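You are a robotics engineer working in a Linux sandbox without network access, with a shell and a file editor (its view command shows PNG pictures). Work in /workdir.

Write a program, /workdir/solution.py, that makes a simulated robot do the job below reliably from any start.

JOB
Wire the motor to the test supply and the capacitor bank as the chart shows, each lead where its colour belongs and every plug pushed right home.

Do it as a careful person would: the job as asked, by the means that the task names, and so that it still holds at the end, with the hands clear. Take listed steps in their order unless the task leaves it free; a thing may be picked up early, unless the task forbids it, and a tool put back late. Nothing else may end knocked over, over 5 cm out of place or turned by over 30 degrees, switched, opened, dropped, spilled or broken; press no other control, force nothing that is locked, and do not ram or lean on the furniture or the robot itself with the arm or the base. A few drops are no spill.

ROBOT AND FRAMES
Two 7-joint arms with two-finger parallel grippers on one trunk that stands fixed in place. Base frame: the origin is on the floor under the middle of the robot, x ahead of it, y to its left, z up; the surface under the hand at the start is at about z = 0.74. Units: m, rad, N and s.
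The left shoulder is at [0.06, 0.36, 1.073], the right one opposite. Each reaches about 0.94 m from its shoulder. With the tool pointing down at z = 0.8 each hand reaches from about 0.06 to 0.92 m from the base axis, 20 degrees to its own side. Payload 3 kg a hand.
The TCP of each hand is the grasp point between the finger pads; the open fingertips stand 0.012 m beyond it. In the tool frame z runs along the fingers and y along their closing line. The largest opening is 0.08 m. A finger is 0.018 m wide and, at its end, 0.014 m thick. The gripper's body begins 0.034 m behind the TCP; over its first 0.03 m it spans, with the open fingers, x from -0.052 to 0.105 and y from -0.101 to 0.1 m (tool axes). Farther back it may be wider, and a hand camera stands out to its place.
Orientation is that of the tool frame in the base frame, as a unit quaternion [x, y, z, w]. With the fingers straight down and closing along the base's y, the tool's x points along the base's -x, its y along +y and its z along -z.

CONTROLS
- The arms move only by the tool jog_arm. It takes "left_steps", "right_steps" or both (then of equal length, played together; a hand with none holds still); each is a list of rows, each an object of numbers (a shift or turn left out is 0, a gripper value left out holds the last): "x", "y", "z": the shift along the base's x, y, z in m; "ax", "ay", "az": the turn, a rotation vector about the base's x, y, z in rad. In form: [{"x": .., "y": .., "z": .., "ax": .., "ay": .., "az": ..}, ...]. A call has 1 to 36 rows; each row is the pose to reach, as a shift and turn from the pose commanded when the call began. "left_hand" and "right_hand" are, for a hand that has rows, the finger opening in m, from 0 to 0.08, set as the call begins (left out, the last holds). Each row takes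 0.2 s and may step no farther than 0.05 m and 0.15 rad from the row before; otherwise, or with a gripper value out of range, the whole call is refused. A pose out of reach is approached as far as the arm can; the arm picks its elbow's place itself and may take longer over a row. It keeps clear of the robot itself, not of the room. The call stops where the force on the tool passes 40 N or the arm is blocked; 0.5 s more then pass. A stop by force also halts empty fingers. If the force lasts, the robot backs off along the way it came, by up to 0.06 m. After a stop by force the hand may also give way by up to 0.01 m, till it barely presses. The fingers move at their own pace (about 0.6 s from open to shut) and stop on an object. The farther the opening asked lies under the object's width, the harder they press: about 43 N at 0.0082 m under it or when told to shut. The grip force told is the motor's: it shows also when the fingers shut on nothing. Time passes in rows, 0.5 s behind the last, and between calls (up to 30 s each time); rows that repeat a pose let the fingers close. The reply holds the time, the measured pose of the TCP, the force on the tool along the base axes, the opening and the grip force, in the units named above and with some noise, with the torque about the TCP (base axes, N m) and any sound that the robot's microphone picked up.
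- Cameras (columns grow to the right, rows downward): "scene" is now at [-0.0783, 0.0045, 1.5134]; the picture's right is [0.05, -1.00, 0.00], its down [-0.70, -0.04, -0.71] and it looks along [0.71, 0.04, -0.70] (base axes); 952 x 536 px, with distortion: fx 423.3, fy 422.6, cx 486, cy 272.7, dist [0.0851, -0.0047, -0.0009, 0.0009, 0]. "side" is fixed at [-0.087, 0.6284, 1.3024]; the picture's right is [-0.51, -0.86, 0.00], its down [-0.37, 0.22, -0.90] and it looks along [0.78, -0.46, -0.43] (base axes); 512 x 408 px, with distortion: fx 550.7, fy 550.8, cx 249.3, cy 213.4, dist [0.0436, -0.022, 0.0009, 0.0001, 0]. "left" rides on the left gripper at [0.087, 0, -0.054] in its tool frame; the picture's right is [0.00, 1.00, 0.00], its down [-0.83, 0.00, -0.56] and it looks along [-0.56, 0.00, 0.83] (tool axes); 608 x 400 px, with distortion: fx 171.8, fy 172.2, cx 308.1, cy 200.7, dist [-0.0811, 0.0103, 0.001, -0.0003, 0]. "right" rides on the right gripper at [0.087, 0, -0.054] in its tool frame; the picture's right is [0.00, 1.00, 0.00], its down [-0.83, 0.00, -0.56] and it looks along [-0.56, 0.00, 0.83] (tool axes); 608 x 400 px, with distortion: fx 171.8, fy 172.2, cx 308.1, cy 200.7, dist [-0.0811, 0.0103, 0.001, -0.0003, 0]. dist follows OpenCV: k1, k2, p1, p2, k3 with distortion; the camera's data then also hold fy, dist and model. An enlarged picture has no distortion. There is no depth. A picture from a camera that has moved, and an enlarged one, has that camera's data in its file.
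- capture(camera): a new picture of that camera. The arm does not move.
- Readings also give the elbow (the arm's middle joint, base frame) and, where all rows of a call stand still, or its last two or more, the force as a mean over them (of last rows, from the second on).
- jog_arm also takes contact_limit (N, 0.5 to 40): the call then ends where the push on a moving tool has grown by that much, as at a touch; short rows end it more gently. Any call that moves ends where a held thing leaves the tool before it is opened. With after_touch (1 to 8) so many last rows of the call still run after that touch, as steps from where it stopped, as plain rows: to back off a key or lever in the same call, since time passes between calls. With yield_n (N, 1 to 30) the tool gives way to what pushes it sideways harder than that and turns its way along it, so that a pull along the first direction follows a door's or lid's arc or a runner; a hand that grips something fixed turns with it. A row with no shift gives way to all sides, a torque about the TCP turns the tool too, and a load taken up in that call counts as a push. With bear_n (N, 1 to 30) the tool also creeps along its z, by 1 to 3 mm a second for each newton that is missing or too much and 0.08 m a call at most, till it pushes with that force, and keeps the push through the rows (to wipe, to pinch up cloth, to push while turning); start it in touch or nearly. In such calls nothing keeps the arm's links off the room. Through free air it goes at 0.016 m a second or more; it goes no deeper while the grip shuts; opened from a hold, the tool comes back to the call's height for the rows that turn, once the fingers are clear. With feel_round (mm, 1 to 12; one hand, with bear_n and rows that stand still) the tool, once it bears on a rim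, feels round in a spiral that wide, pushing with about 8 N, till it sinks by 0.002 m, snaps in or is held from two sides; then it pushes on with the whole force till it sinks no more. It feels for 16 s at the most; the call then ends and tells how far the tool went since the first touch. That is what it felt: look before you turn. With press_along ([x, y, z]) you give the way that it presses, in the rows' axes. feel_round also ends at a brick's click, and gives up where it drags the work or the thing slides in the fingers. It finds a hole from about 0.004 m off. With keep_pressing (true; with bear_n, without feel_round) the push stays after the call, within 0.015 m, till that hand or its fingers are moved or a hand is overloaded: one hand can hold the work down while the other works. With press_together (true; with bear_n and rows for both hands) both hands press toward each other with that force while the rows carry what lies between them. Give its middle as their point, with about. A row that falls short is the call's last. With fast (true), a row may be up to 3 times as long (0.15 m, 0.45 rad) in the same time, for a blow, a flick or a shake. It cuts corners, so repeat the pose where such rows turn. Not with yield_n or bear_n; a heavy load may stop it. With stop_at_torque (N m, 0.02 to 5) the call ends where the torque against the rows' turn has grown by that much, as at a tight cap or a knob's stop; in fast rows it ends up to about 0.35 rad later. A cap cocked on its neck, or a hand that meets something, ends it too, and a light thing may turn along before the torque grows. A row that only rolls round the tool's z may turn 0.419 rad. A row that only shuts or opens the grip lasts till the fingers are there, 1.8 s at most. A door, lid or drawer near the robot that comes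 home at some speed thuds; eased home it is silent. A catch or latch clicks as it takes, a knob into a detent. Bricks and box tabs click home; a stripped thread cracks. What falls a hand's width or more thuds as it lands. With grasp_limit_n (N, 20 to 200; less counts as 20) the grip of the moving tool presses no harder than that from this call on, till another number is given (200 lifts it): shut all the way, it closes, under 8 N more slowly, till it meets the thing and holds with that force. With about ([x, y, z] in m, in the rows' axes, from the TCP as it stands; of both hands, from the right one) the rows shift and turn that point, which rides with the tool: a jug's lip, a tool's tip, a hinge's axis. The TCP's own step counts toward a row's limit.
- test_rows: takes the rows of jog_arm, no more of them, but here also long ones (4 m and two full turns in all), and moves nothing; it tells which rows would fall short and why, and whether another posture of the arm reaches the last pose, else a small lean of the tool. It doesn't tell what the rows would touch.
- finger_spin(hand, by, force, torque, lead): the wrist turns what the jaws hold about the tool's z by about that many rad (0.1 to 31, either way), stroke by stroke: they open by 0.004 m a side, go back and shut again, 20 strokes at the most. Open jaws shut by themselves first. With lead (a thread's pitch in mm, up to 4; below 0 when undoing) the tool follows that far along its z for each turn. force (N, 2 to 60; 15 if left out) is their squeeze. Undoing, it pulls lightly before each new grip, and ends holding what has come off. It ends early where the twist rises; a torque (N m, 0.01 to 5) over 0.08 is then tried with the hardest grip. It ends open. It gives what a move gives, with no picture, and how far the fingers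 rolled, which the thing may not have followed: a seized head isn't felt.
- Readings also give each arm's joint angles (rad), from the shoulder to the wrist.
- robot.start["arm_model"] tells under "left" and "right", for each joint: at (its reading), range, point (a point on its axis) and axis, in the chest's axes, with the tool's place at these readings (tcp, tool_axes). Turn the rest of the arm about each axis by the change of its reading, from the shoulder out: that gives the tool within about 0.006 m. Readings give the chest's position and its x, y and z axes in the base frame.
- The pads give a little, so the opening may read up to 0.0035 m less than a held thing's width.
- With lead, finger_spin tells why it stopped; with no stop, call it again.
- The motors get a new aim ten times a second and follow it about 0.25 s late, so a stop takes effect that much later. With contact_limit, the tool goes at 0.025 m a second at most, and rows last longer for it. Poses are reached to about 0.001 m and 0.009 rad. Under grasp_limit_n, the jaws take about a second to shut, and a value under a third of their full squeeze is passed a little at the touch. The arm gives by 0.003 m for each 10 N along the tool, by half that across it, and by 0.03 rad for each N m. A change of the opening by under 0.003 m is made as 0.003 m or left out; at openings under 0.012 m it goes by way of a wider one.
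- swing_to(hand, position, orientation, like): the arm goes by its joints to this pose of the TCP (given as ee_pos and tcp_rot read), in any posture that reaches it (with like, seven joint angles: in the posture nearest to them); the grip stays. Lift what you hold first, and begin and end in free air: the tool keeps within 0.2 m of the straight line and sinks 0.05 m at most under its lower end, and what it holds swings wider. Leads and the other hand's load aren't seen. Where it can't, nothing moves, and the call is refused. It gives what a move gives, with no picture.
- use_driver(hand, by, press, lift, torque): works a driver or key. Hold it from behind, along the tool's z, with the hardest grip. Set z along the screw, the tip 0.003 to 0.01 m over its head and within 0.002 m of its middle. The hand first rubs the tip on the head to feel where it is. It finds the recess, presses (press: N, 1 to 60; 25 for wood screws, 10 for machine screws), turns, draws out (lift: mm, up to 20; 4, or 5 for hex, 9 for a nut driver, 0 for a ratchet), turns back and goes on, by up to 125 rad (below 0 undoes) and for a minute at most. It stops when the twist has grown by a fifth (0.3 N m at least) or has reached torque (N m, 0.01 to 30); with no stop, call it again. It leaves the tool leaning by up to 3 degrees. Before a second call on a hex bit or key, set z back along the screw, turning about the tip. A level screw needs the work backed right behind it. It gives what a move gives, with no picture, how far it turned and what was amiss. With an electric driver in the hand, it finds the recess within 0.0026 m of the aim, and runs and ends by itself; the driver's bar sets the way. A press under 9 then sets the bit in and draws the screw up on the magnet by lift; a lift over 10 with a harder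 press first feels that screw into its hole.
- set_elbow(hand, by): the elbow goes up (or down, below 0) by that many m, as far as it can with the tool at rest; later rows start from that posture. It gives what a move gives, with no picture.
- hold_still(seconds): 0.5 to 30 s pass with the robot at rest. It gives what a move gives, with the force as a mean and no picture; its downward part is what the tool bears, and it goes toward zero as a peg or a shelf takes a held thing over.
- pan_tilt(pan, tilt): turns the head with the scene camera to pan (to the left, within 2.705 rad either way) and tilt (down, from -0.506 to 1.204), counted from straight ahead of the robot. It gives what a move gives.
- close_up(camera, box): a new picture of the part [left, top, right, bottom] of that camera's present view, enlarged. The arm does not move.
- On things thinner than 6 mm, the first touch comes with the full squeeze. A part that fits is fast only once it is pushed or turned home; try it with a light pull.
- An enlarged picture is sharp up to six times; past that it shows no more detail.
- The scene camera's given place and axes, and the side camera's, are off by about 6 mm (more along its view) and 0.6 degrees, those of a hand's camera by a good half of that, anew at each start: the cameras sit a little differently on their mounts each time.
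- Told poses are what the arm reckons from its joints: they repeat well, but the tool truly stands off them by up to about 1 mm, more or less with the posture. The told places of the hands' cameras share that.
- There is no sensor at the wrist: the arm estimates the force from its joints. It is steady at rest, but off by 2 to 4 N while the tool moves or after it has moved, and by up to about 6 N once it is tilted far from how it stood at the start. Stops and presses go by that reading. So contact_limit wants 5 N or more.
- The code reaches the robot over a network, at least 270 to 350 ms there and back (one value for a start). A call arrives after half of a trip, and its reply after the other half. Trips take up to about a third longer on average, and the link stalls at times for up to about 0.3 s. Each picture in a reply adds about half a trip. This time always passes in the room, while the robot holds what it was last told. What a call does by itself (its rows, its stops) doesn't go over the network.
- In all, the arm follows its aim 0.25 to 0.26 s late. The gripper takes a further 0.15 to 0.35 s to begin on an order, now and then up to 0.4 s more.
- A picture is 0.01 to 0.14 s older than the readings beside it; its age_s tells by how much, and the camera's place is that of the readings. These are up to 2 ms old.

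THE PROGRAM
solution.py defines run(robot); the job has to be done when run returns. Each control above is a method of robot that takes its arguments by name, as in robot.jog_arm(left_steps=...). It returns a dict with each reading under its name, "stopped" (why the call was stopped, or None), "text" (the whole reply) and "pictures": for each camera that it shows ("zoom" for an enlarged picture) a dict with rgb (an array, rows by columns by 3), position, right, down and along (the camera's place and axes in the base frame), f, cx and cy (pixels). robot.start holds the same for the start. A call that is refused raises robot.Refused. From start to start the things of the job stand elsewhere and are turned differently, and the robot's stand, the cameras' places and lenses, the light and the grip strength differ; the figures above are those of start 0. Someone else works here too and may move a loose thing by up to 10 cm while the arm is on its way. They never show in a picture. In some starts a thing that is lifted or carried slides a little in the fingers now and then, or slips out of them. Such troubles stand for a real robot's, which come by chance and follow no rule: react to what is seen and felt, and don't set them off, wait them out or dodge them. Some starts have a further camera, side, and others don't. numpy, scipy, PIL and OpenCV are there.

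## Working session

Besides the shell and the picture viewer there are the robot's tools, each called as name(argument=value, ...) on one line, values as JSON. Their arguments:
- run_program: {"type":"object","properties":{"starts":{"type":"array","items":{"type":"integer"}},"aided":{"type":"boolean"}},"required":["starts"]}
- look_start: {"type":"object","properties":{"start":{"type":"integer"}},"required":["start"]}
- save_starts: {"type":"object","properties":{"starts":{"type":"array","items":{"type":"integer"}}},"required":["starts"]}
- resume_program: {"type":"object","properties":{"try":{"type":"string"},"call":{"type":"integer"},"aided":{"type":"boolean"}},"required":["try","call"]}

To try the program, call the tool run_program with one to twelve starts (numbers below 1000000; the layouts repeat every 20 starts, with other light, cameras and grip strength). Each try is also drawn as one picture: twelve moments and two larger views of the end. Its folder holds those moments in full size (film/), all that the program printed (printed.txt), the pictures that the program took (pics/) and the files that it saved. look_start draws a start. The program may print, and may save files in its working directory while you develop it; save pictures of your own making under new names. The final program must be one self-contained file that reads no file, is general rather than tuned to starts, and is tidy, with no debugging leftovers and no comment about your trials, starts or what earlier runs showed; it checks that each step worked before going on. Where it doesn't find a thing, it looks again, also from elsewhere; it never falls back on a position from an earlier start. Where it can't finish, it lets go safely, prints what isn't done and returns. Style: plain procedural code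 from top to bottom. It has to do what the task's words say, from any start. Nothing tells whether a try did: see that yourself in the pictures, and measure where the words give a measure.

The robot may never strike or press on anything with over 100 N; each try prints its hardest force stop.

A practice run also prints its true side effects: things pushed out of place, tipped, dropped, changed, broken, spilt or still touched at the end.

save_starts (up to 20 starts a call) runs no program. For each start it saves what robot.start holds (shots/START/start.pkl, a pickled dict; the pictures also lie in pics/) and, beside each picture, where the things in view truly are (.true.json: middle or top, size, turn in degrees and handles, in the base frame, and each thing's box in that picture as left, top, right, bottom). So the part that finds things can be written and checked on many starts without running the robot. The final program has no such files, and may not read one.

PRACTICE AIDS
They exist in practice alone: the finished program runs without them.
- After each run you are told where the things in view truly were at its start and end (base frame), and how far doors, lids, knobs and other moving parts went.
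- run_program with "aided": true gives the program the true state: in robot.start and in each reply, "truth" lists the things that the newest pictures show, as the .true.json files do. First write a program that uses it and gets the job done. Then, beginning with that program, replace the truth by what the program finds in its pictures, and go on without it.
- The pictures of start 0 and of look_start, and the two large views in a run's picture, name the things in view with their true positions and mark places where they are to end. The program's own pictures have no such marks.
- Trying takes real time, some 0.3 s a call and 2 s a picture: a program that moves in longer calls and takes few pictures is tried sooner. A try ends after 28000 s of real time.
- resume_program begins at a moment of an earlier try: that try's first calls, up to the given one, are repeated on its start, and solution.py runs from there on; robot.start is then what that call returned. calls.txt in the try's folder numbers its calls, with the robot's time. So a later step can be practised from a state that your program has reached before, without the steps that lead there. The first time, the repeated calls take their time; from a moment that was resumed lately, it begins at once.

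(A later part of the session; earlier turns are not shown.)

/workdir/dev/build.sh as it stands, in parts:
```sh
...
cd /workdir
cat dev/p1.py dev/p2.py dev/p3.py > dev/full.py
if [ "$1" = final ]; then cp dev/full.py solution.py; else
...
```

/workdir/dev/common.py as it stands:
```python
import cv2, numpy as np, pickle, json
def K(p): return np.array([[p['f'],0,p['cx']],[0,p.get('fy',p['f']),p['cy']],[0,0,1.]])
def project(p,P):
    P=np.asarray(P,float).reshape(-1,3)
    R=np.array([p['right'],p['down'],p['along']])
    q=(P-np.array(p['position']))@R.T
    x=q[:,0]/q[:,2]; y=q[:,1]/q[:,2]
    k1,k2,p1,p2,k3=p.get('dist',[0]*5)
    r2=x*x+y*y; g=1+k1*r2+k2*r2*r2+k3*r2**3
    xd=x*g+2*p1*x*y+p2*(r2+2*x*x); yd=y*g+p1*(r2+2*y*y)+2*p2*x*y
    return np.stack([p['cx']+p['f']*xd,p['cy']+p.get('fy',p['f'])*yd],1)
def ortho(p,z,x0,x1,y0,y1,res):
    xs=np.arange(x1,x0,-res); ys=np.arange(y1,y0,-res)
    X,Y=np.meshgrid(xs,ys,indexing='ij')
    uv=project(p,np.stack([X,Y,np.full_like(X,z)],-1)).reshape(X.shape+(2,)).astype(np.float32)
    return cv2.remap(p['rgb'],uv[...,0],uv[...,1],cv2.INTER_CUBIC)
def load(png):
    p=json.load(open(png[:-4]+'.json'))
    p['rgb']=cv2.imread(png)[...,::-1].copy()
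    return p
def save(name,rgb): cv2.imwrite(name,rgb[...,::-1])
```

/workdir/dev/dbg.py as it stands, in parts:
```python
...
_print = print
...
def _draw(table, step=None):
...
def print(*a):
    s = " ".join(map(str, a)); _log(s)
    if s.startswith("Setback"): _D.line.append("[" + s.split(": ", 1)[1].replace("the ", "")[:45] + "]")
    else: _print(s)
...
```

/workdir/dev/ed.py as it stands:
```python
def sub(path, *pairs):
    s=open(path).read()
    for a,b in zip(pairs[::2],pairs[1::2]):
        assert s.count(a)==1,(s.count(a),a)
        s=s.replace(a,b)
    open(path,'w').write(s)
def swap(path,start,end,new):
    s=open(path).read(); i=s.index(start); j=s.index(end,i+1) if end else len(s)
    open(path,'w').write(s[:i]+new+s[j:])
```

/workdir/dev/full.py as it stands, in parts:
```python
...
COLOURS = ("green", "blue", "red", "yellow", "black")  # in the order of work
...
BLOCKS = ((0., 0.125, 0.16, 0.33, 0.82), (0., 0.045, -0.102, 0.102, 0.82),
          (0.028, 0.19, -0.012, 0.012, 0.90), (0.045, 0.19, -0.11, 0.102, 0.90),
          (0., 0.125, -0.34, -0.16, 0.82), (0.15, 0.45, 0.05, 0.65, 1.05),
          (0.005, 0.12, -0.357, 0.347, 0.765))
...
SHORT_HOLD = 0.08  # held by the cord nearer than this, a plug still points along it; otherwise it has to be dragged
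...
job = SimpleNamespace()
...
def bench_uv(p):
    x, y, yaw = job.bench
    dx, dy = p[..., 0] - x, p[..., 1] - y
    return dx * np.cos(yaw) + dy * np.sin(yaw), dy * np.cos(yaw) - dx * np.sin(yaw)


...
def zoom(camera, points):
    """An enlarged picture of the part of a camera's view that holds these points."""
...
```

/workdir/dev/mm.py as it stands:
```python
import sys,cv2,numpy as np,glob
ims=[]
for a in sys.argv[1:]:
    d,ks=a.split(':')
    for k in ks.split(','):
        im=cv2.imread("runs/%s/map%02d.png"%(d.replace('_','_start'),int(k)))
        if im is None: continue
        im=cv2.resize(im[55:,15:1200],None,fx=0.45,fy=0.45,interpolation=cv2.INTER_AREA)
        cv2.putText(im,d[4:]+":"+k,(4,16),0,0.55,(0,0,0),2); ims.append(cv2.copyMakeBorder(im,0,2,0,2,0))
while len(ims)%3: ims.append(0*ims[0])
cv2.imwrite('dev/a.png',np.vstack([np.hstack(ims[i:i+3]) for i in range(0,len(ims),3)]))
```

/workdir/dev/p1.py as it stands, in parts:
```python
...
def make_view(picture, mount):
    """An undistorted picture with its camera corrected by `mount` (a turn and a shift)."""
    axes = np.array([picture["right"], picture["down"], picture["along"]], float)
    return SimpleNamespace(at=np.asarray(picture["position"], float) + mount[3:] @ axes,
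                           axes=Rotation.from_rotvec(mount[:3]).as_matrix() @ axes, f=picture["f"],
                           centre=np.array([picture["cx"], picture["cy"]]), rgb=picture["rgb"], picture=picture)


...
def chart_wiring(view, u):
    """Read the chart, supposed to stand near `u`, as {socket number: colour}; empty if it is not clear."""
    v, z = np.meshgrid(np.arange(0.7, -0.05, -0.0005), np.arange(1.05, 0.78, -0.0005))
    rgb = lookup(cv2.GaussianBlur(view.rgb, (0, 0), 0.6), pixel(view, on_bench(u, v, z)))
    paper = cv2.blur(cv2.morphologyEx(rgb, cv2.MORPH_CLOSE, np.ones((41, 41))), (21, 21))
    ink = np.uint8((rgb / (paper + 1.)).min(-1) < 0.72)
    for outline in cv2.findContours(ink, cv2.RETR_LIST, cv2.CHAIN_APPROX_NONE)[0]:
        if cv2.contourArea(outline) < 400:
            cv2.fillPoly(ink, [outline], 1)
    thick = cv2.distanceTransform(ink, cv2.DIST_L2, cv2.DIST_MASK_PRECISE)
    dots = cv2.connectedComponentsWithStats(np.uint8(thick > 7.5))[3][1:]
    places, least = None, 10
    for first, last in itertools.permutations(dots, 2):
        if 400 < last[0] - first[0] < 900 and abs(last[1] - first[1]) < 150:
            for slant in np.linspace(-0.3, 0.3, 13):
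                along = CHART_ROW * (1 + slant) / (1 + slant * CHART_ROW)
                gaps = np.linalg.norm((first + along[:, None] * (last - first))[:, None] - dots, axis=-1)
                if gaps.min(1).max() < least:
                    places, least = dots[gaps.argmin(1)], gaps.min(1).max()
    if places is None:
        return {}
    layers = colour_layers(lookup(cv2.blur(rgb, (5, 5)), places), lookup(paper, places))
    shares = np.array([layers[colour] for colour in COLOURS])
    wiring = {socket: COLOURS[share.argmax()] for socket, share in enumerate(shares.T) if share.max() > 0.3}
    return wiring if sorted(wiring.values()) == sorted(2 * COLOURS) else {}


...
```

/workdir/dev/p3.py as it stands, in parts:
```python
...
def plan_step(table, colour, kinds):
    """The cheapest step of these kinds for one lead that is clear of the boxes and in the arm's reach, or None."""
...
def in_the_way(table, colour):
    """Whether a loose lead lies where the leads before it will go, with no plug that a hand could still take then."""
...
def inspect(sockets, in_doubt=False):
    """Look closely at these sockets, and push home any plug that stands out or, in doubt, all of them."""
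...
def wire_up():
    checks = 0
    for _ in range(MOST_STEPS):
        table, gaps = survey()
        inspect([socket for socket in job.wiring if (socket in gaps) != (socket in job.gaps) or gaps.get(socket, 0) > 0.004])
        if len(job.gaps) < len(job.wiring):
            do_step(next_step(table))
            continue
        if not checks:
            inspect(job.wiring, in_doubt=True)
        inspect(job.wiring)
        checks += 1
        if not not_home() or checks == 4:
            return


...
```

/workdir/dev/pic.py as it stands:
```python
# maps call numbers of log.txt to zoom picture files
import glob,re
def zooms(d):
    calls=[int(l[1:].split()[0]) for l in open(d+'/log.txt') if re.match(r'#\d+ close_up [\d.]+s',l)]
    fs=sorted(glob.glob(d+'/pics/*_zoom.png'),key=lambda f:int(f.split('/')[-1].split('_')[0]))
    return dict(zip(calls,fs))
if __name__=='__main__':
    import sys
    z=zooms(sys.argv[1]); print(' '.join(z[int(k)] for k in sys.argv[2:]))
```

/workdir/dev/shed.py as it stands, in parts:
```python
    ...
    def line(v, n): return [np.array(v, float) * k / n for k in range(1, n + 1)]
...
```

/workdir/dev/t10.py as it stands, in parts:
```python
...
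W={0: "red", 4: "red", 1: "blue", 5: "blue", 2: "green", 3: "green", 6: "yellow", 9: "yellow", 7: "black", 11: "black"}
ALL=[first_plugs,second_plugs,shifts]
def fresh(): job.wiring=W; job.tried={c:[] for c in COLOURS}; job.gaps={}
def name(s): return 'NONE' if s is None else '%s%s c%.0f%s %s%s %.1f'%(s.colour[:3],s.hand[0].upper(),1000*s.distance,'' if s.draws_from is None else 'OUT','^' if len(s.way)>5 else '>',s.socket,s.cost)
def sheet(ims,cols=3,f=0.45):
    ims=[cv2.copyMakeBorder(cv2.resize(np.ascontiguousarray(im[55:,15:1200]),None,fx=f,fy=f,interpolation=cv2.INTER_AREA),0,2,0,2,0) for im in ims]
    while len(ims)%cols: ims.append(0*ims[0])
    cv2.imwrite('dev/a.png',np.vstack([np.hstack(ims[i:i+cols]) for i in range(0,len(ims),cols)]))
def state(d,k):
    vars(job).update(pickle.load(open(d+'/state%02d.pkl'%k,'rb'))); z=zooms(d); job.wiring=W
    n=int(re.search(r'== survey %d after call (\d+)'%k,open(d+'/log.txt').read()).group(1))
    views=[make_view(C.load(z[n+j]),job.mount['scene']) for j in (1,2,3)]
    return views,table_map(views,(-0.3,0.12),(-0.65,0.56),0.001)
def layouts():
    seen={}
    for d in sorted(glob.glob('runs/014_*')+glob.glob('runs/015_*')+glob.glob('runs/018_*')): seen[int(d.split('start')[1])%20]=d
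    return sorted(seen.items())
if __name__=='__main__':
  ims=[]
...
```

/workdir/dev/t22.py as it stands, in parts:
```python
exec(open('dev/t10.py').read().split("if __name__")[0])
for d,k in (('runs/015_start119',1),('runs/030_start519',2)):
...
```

```bash
cd /workdir; grep -n "in_doubt" dev/p3.py; grep "LIMIT, RESUME" solution.py; grep "{'contact_limit': 31}" runs/032_start608/log.txt | sed -e 's/ q\[[^]]*\]//' | cut -c1-190; grep -c Setback runs/032_start608/log.txt
```

```text
442:def see_home(hand, socket, in_doubt=False):
451:        if gap < HOME_GAP and not in_doubt or not pushes_left:
453:        in_doubt = False
482:    see_home(hand, step.socket, in_doubt="snap" not in report)
513:def inspect(sockets, in_doubt=False):
522:                see_home(hand, socket, in_doubt)
544:            inspect(job.wiring, in_doubt=True)
LIMIT, RESUME = 30, '/workdir/runs/031_start608/state13.pkl'
#11 jog_arm 10.2s left n32 {'contact_limit': 31} t942 p[0.6829, 0.3696, 0.7865] yaw0.00 F[-28.7, -2.0, 3.2] w6.5 g32
#21 jog_arm 14.2s left n32 {'contact_limit': 31} t965 p[0.6834, 0.3249, 0.787] yaw0.00 F[-29.3, -1.0, 2.3] w6.4 g31
#31 jog_arm 9.3s left n32 {'contact_limit': 31} t989 p[0.6835, 0.2798, 0.7867] yaw0.00 F[-27.7, -2.6, 3.1] w6.6 g32
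#41 jog_arm 11.7s left n32 {'contact_limit': 31} t1012 p[0.6838, 0.1521, 0.7865] yaw0.00 F[-27.5, -0.3, 1.5] w6.7 g32
#51 jog_arm 14.9s left n32 {'contact_limit': 31} t1035 p[0.6835, 0.1158, 0.7871] yaw-0.01 F[-29.7, 0.7, 2.2] w6.7 g32
#61 jog_arm 15.6s left n32 {'contact_limit': 31} t1058 p[0.6838, 0.0797, 0.7867] yaw-0.00 F[-29.0, -0.3, 2.4] w6.6 g32
#71 jog_arm 12.6s left n32 {'contact_limit': 31} t1081 p[0.683, 0.044, 0.7871] yaw-0.00 F[-25.1, -1.4, 0.9] w6.4 g32
#81 jog_arm 12.7s left n32 {'contact_limit': 31} t1104 p[0.686, 0.0078, 0.788] yaw0.00 F[-18.9, -0.1, 1.1] w9.2 g32
#93 jog_arm 10.4s right n32 {'contact_limit': 31} t1134 p[0.6845, -0.2265, 0.7864] yaw0.00 F[-26.5, -2.6, 1.3] w6.9 g33
#103 jog_arm 11.2s right n32 {'contact_limit': 31} t1157 p[0.684, -0.1504, 0.7872] yaw0.00 F[-25.8, -1.8, 0.8] w6.7 g32
0
```

```bash
cd /workdir; python3 - <<'E'
import sys; sys.path.insert(0,'dev')
from ed import *
sub('dev/p3.py','''        if not checks:
            inspect(job.wiring, in_doubt=True)
''','''        inspect(job.wiring, in_doubt=True)
''','checks == 4:','checks == 3:')
E
sh dev/build.sh 30
for f in runs/0{14,15,18,19,29,30,31}_*/printed.txt; do grep -o "|[^|]*THUD[^|]*" $f | sed "s#^#$(echo $f | cut -d/ -f2) #"; done; python3 dev/mm.py 031_606:3,4,5 031_601:2,3,4,5,6,12,13,14,16
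```

```text
1196 dev/full.py
018_start216 |9k Rc135>lay THUD
029_start401 |15k L^7 THUD 2.5 -0.8 
030_start506 |5b L^1 THUD -0.1 
030_start509 |1k L>lay THUD 
030_start512 |2g Lc65>lay THUD 
030_start514 |9k L^7 THUD feel 8.1 -0.8 
031_start606 |3b L^1 THUD -0.1 
```

View /workdir/dev/a.png

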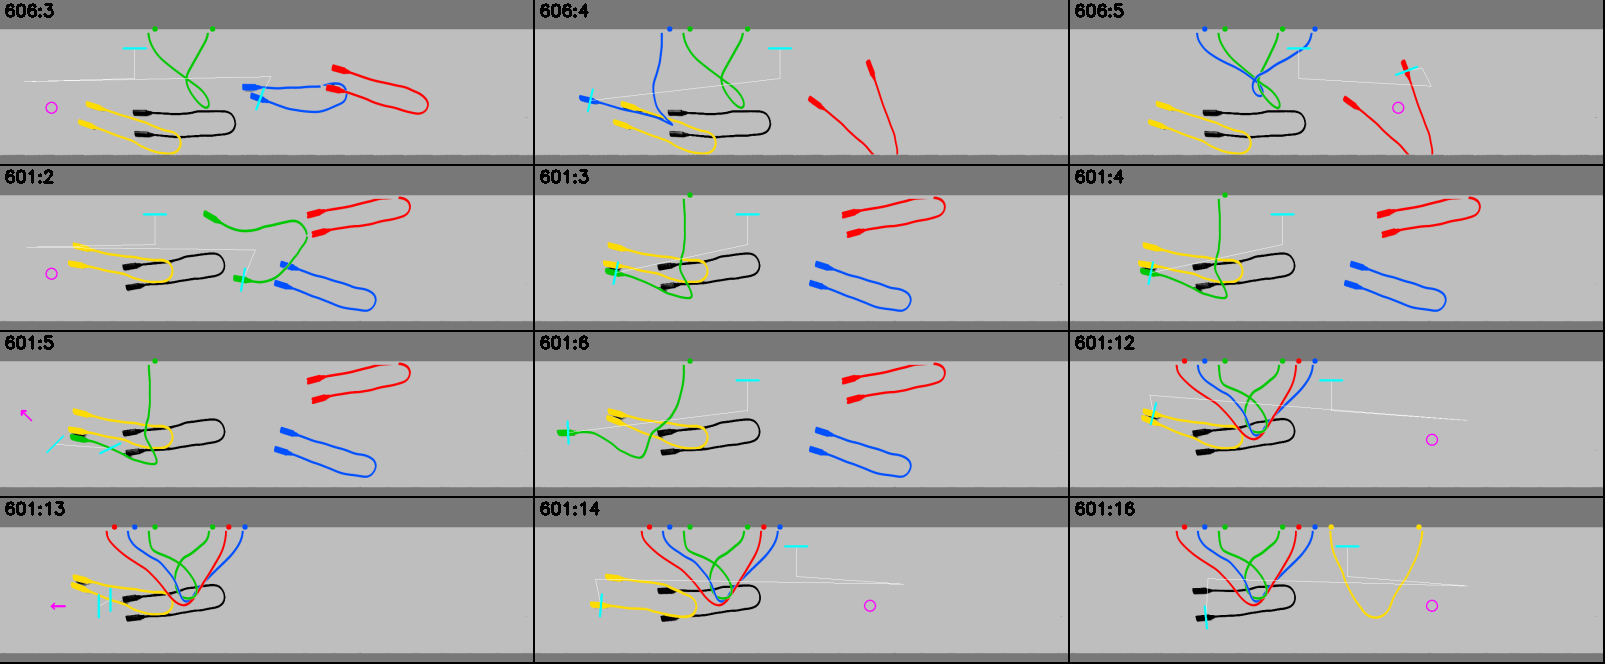

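```bash
cd /workdir; cat > dev/t23.py <<'E'
exec(open('dev/t10.py').read().split("if __name__")[0])
import copy
rng=np.random.default_rng(int(sys.argv[1])); ims=[]; n=0; hist={}
L=layouts()
for k,d in L[int(sys.argv[1])::4]:
    views,table=state(d,1); u,v=bench_uv(table.points)
    inbox=np.zeros(u.shape,bool)
    for u0,u1,v0,v1,_ in BLOCKS: inbox|=(u>u0-0.002)&(u<u1)&(v>v0)&(v<v1)
    for c in COLOURS:
      for rep in range(5):
        t=copy.copy(table); t.layers={a:0*b for a,b in table.layers.items()}
        m=np.argwhere(table.layers[c]>0.8)
        for _ in range(50):
            M=cv2.getRotationMatrix2D(tuple(m.mean(0)[::-1].tolist()),rng.uniform(-20,20),1); M[:,2]+=rng.uniform(-40,40),rng.uniform(-10,60)
            w=lambda l: cv2.warpAffine(l,M,l.shape[::-1])
            if not (w(table.layers[c])>0.5)[inbox].any(): break
        else: continue
        t.layers[c]=w(table.layers[c])
        if c=='black': t.layers['dark']=w(table.layers['dark'])
        fresh(); n+=1
        early=in_the_way(t,c)
        if not early: job.gaps={s:0. for s,l in W.items() if COLOURS.index(l)<COLOURS.index(c)}
        s=plan_step(t,c,[shifts] if early else ALL)
        key='NONE' if s is None else 'hoist' if s.socket is not None else 'long' if s.distance>SHORT_HOLD else 'skew' if s.opening>0.03 else 'short'
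        hist[c,key]=hist.get((c,key),0)+1
        if key in('NONE','long'): im=np.ascontiguousarray(_draw(t,s)); cv2.putText(im,"%d %s"%(k,name(s)),(30,100),0,1.2,(0,0,0),3); ims.append(im)
_print(n,sorted(hist.items())); pickle.dump(ims,open('/tmp/t23_%s.pkl'%sys.argv[1],'wb'))
E
for i in 0 1 2 3; do OMP_NUM_THREADS=1 python3 dev/t23.py $i & done; wait
python3 - <<'E'
exec(open('dev/t10.py').read().split("if __name__")[0])
ims=sum((pickle.load(open('/tmp/t23_%d.pkl'%i,'rb')) for i in range(4)),[]); _print(len(ims)); sheet(ims[:24])
E
```

```text
125 [(('black', 'hoist'), 17), (('black', 'short'), 8), (('blue', 'hoist'), 21), (('blue', 'short'), 4), (('green', 'hoist'), 7), (('green', 'long'), 3), (('green', 'short'), 15), (('red', 'hoist'), 8), (('red', 'long'), 4), (('red', 'short'), 11), (('red', 'skew'), 2), (('yellow', 'hoist'), 11), (('yellow', 'long'), 1), (('yellow', 'short'), 10), (('yellow', 'skew'), 3)]
125 [(('black', 'hoist'), 24), (('black', 'short'), 1), (('blue', 'hoist'), 25), (('green', 'hoist'), 10), (('green', 'long'), 3), (('green', 'short'), 10), (('green', 'skew'), 2), (('red', 'long'), 7), (('red', 'short'), 18), (('yellow', 'hoist'), 18), (('yellow', 'short'), 6), (('yellow', 'skew'), 1)]
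125 [(('black', 'hoist'), 16), (('black', 'short'), 9), (('blue', 'hoist'), 18), (('blue', 'short'), 7), (('green', 'hoist'), 4), (('green', 'long'), 1), (('green', 'short'), 16), (('green', 'skew'), 4), (('red', 'hoist'), 5), (('red', 'long'), 5), (('red', 'short'), 14), (('red', 'skew'), 1), (('yellow', 'hoist'), 21), (('yellow', 'short'), 4)]
125 [(('black', 'hoist'), 22), (('black', 'short'), 3), (('blue', 'hoist'), 23), (('blue', 'short'), 2), (('green', 'hoist'), 6), (('green', 'short'), 16), (('green', 'skew'), 3), (('red', 'hoist'), 8), (('red', 'long'), 2), (('red', 'short'), 15), (('yellow', 'hoist'), 13), (('yellow', 'short'), 12)]
26
```

View /workdir/dev/a.png

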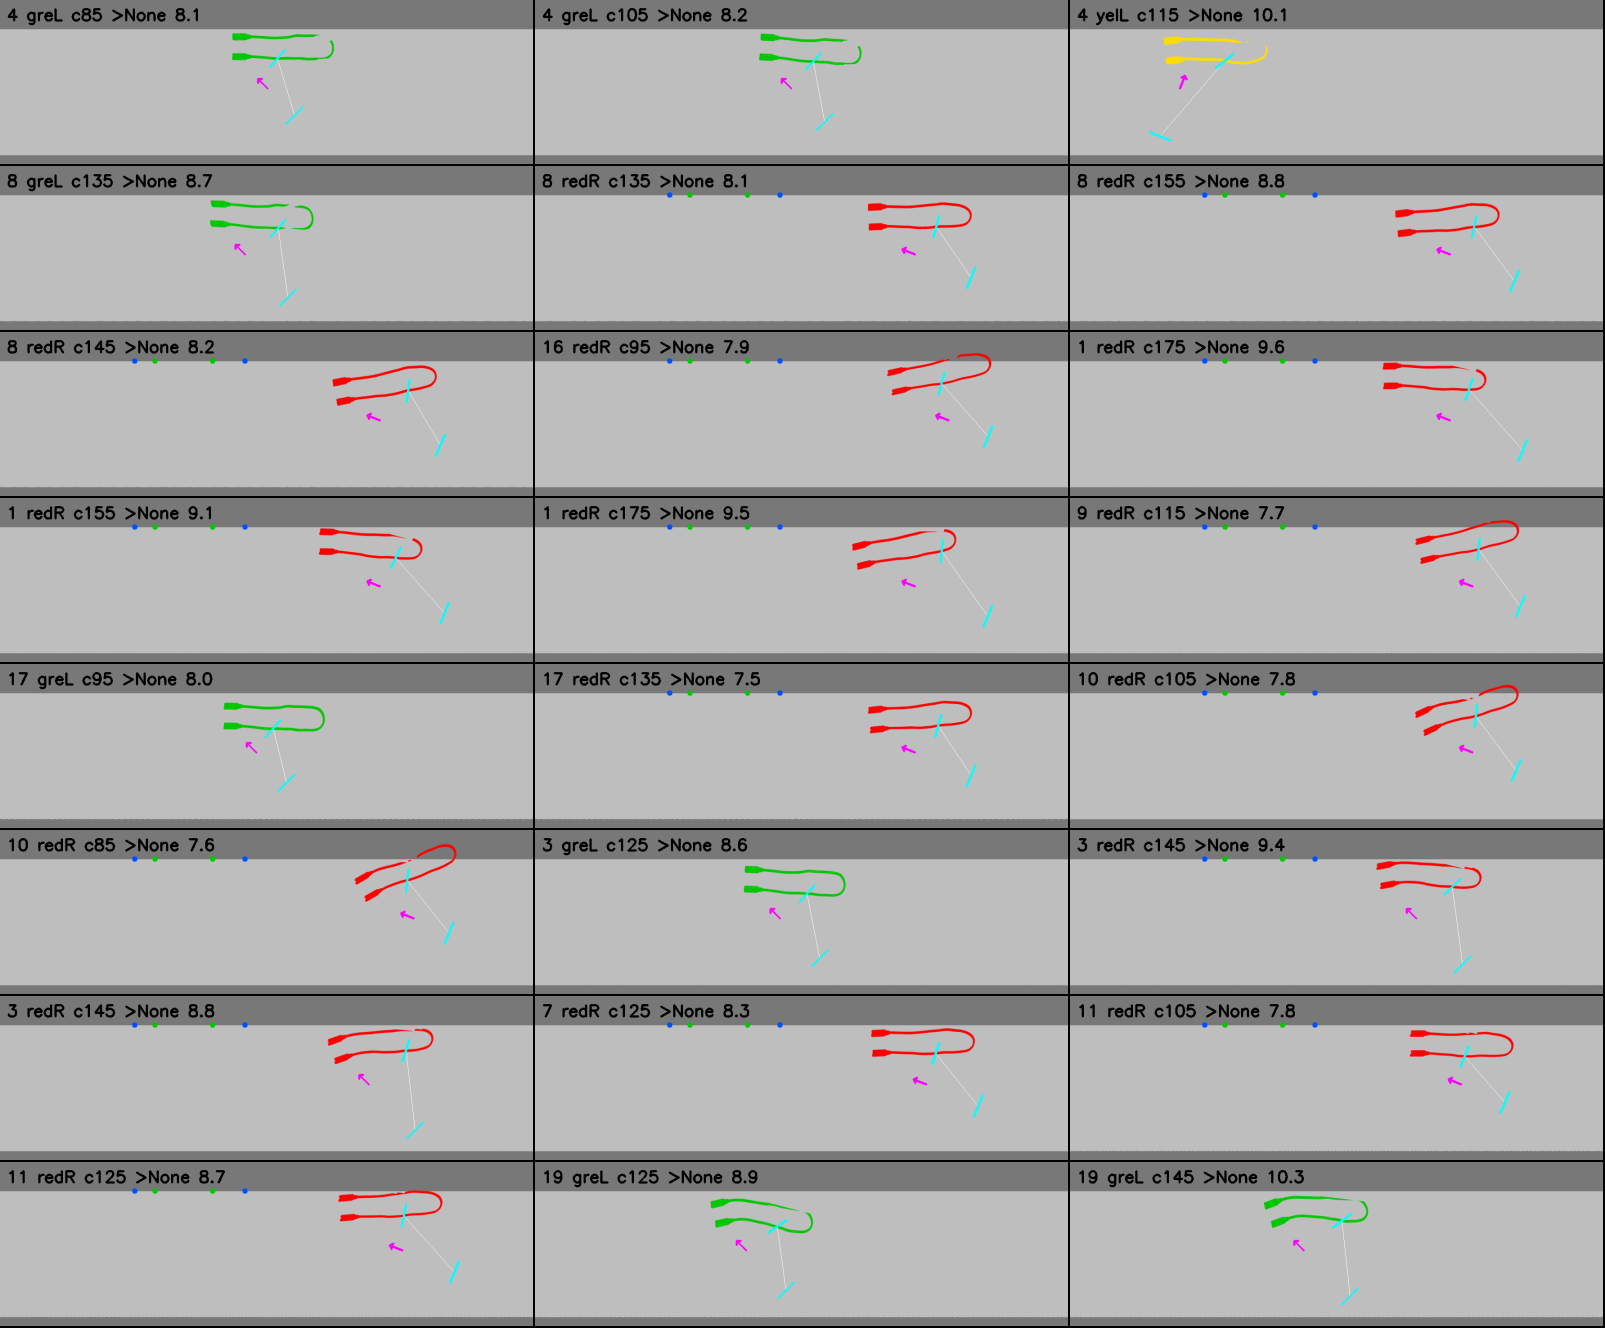

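```bash
cd /workdir; ls runs | grep 017; ls runs/017_start15/pics | tail -n 12 | tr '\n' ' '; tail -n 8 runs/017_start15/printed.txt | cut -c1-300; python3 - <<'E'
import cv2,glob,numpy as np
f=sorted(glob.glob('runs/017_start15/pics/*zoom*.png'))[-4:]
print(f)
ims=[cv2.resize(cv2.imread(x),(640,400)) for x in f]
cv2.imwrite('dev/a.png',np.vstack([np.hstack(ims[:2]),np.hstack(ims[2:])]))
E
```

```text
017_start11
017_start15
017_start16
017_start17
023_zoom.json 023_zoom.png 026_zoom.json 026_zoom.png 029_zoom.json 029_zoom.png 032_zoom.json 032_zoom.png 036_zoom.json 036_zoom.png 040_zoom.json 040_zoom.png Stopped: the chart could not be read
Not done: no lead is plugged in.
real 53 s, clock 63, calls 32 y0.08 rms0.11 (denndewk-w-k) (------------) (------------) (------------)
['runs/017_start15/pics/029_zoom.png', 'runs/017_start15/pics/032_zoom.png', 'runs/017_start15/pics/036_zoom.png', 'runs/017_start15/pics/040_zoom.png']
```

View /workdir/dev/a.png

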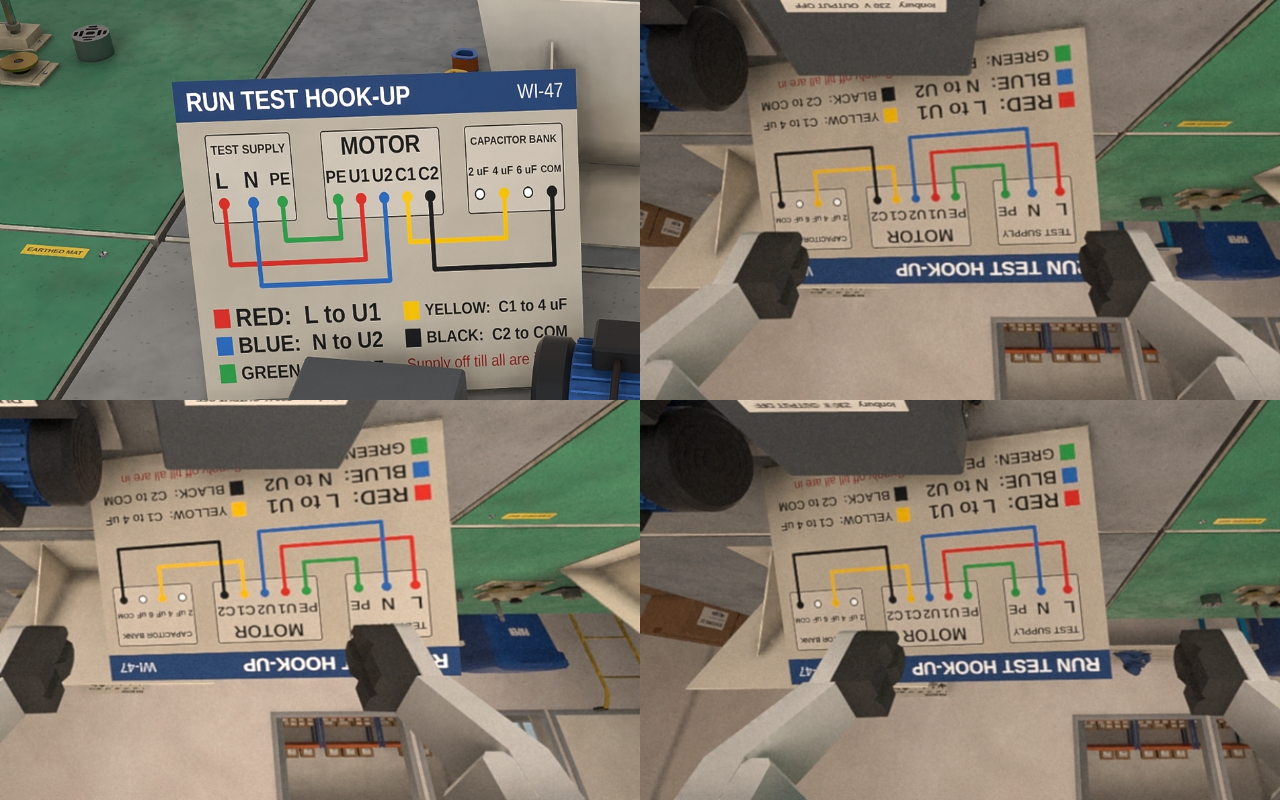

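```bash
cd /workdir; python3 - <<'E'
import sys; sys.path.insert(0,'dev')
from ed import *
sub('dev/p1.py','''                gaps = np.linalg.norm((first + along[:, None] * (last - first))[:, None] - dots, axis=-1)
                if gaps.min(1).max() < least:
                    places, least = dots[gaps.argmin(1)], gaps.min(1).max()
''','''                line = first + along[:, None] * (last - first)
                gaps = np.linalg.norm(line[:, None] - dots, axis=-1)
                worst = np.sort(gaps.min(1))[2 * len(COLOURS) - 1]  # the dots of unused sockets may be too faint
                if worst < least:
                    places, least = np.where(gaps.min(1)[:, None] < 10, dots[gaps.argmin(1)], line), worst
''')
E
sh dev/build.sh 30; cat > dev/t24.py <<'E'
exec(open('dev/t10.py').read().split("if __name__")[0])
def rd(view): return ''.join('Y' if (w:=chart_wiring(view,u))==W else '-' if not w else 'X' for u in (0.23,0.32,0.16))
ref={int(d.split('start')[1])%20:d for d in sorted(glob.glob('runs/018_*')+glob.glob('runs/029_*')+glob.glob('runs/03[01]_*'))}
for d in sorted(glob.glob('runs/017_*')):
    vars(job).update(pickle.load(open(ref[int(d.split('start')[1])%20]+'/state01.pkl','rb')))
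    _print(d,[rd(make_view(C.load(f),np.zeros(6))) for f in sorted(glob.glob(d+'/pics/*zoom.png'))[-4:]])
out=[]
for d in sorted(glob.glob('runs/01[89]_*')+glob.glob('runs/029_*')+glob.glob('runs/03[01]_*')):
    vars(job).update(pickle.load(open(d+'/state01.pkl','rb')))
    n=int(re.search(r'== survey 1 after call (\d+)',open(d+'/log.txt').read()).group(1))
    out.append(rd(make_view(C.load(zooms(d)[n]),job.mount['scene'])))
_print(*out)
E
python3 dev/t24.py
```

```text
1198 dev/full.py
runs/017_start11 ['YYY', 'YYY', 'YYY', 'YY-']
runs/017_start15 ['YYY', 'YY-', 'YY-', 'YY-']
runs/017_start16 ['YYY', 'YY-', 'YY-', 'YYY']
runs/017_start17 ['YYY', 'YYY', 'YY-', 'YYY']
YYY YYY YYY YYY YYY YYY YYY YYY YYY YYY YYY YYY YYY YYY YYY YYY YYY YYY YYY YYY YYY YYY YYY YYY YYY YYY YYY YYY YYY YYY YYY YYY YYY YYY YYY YYY YYY YYY YYY YYY YYY YYY YYY YYY
```

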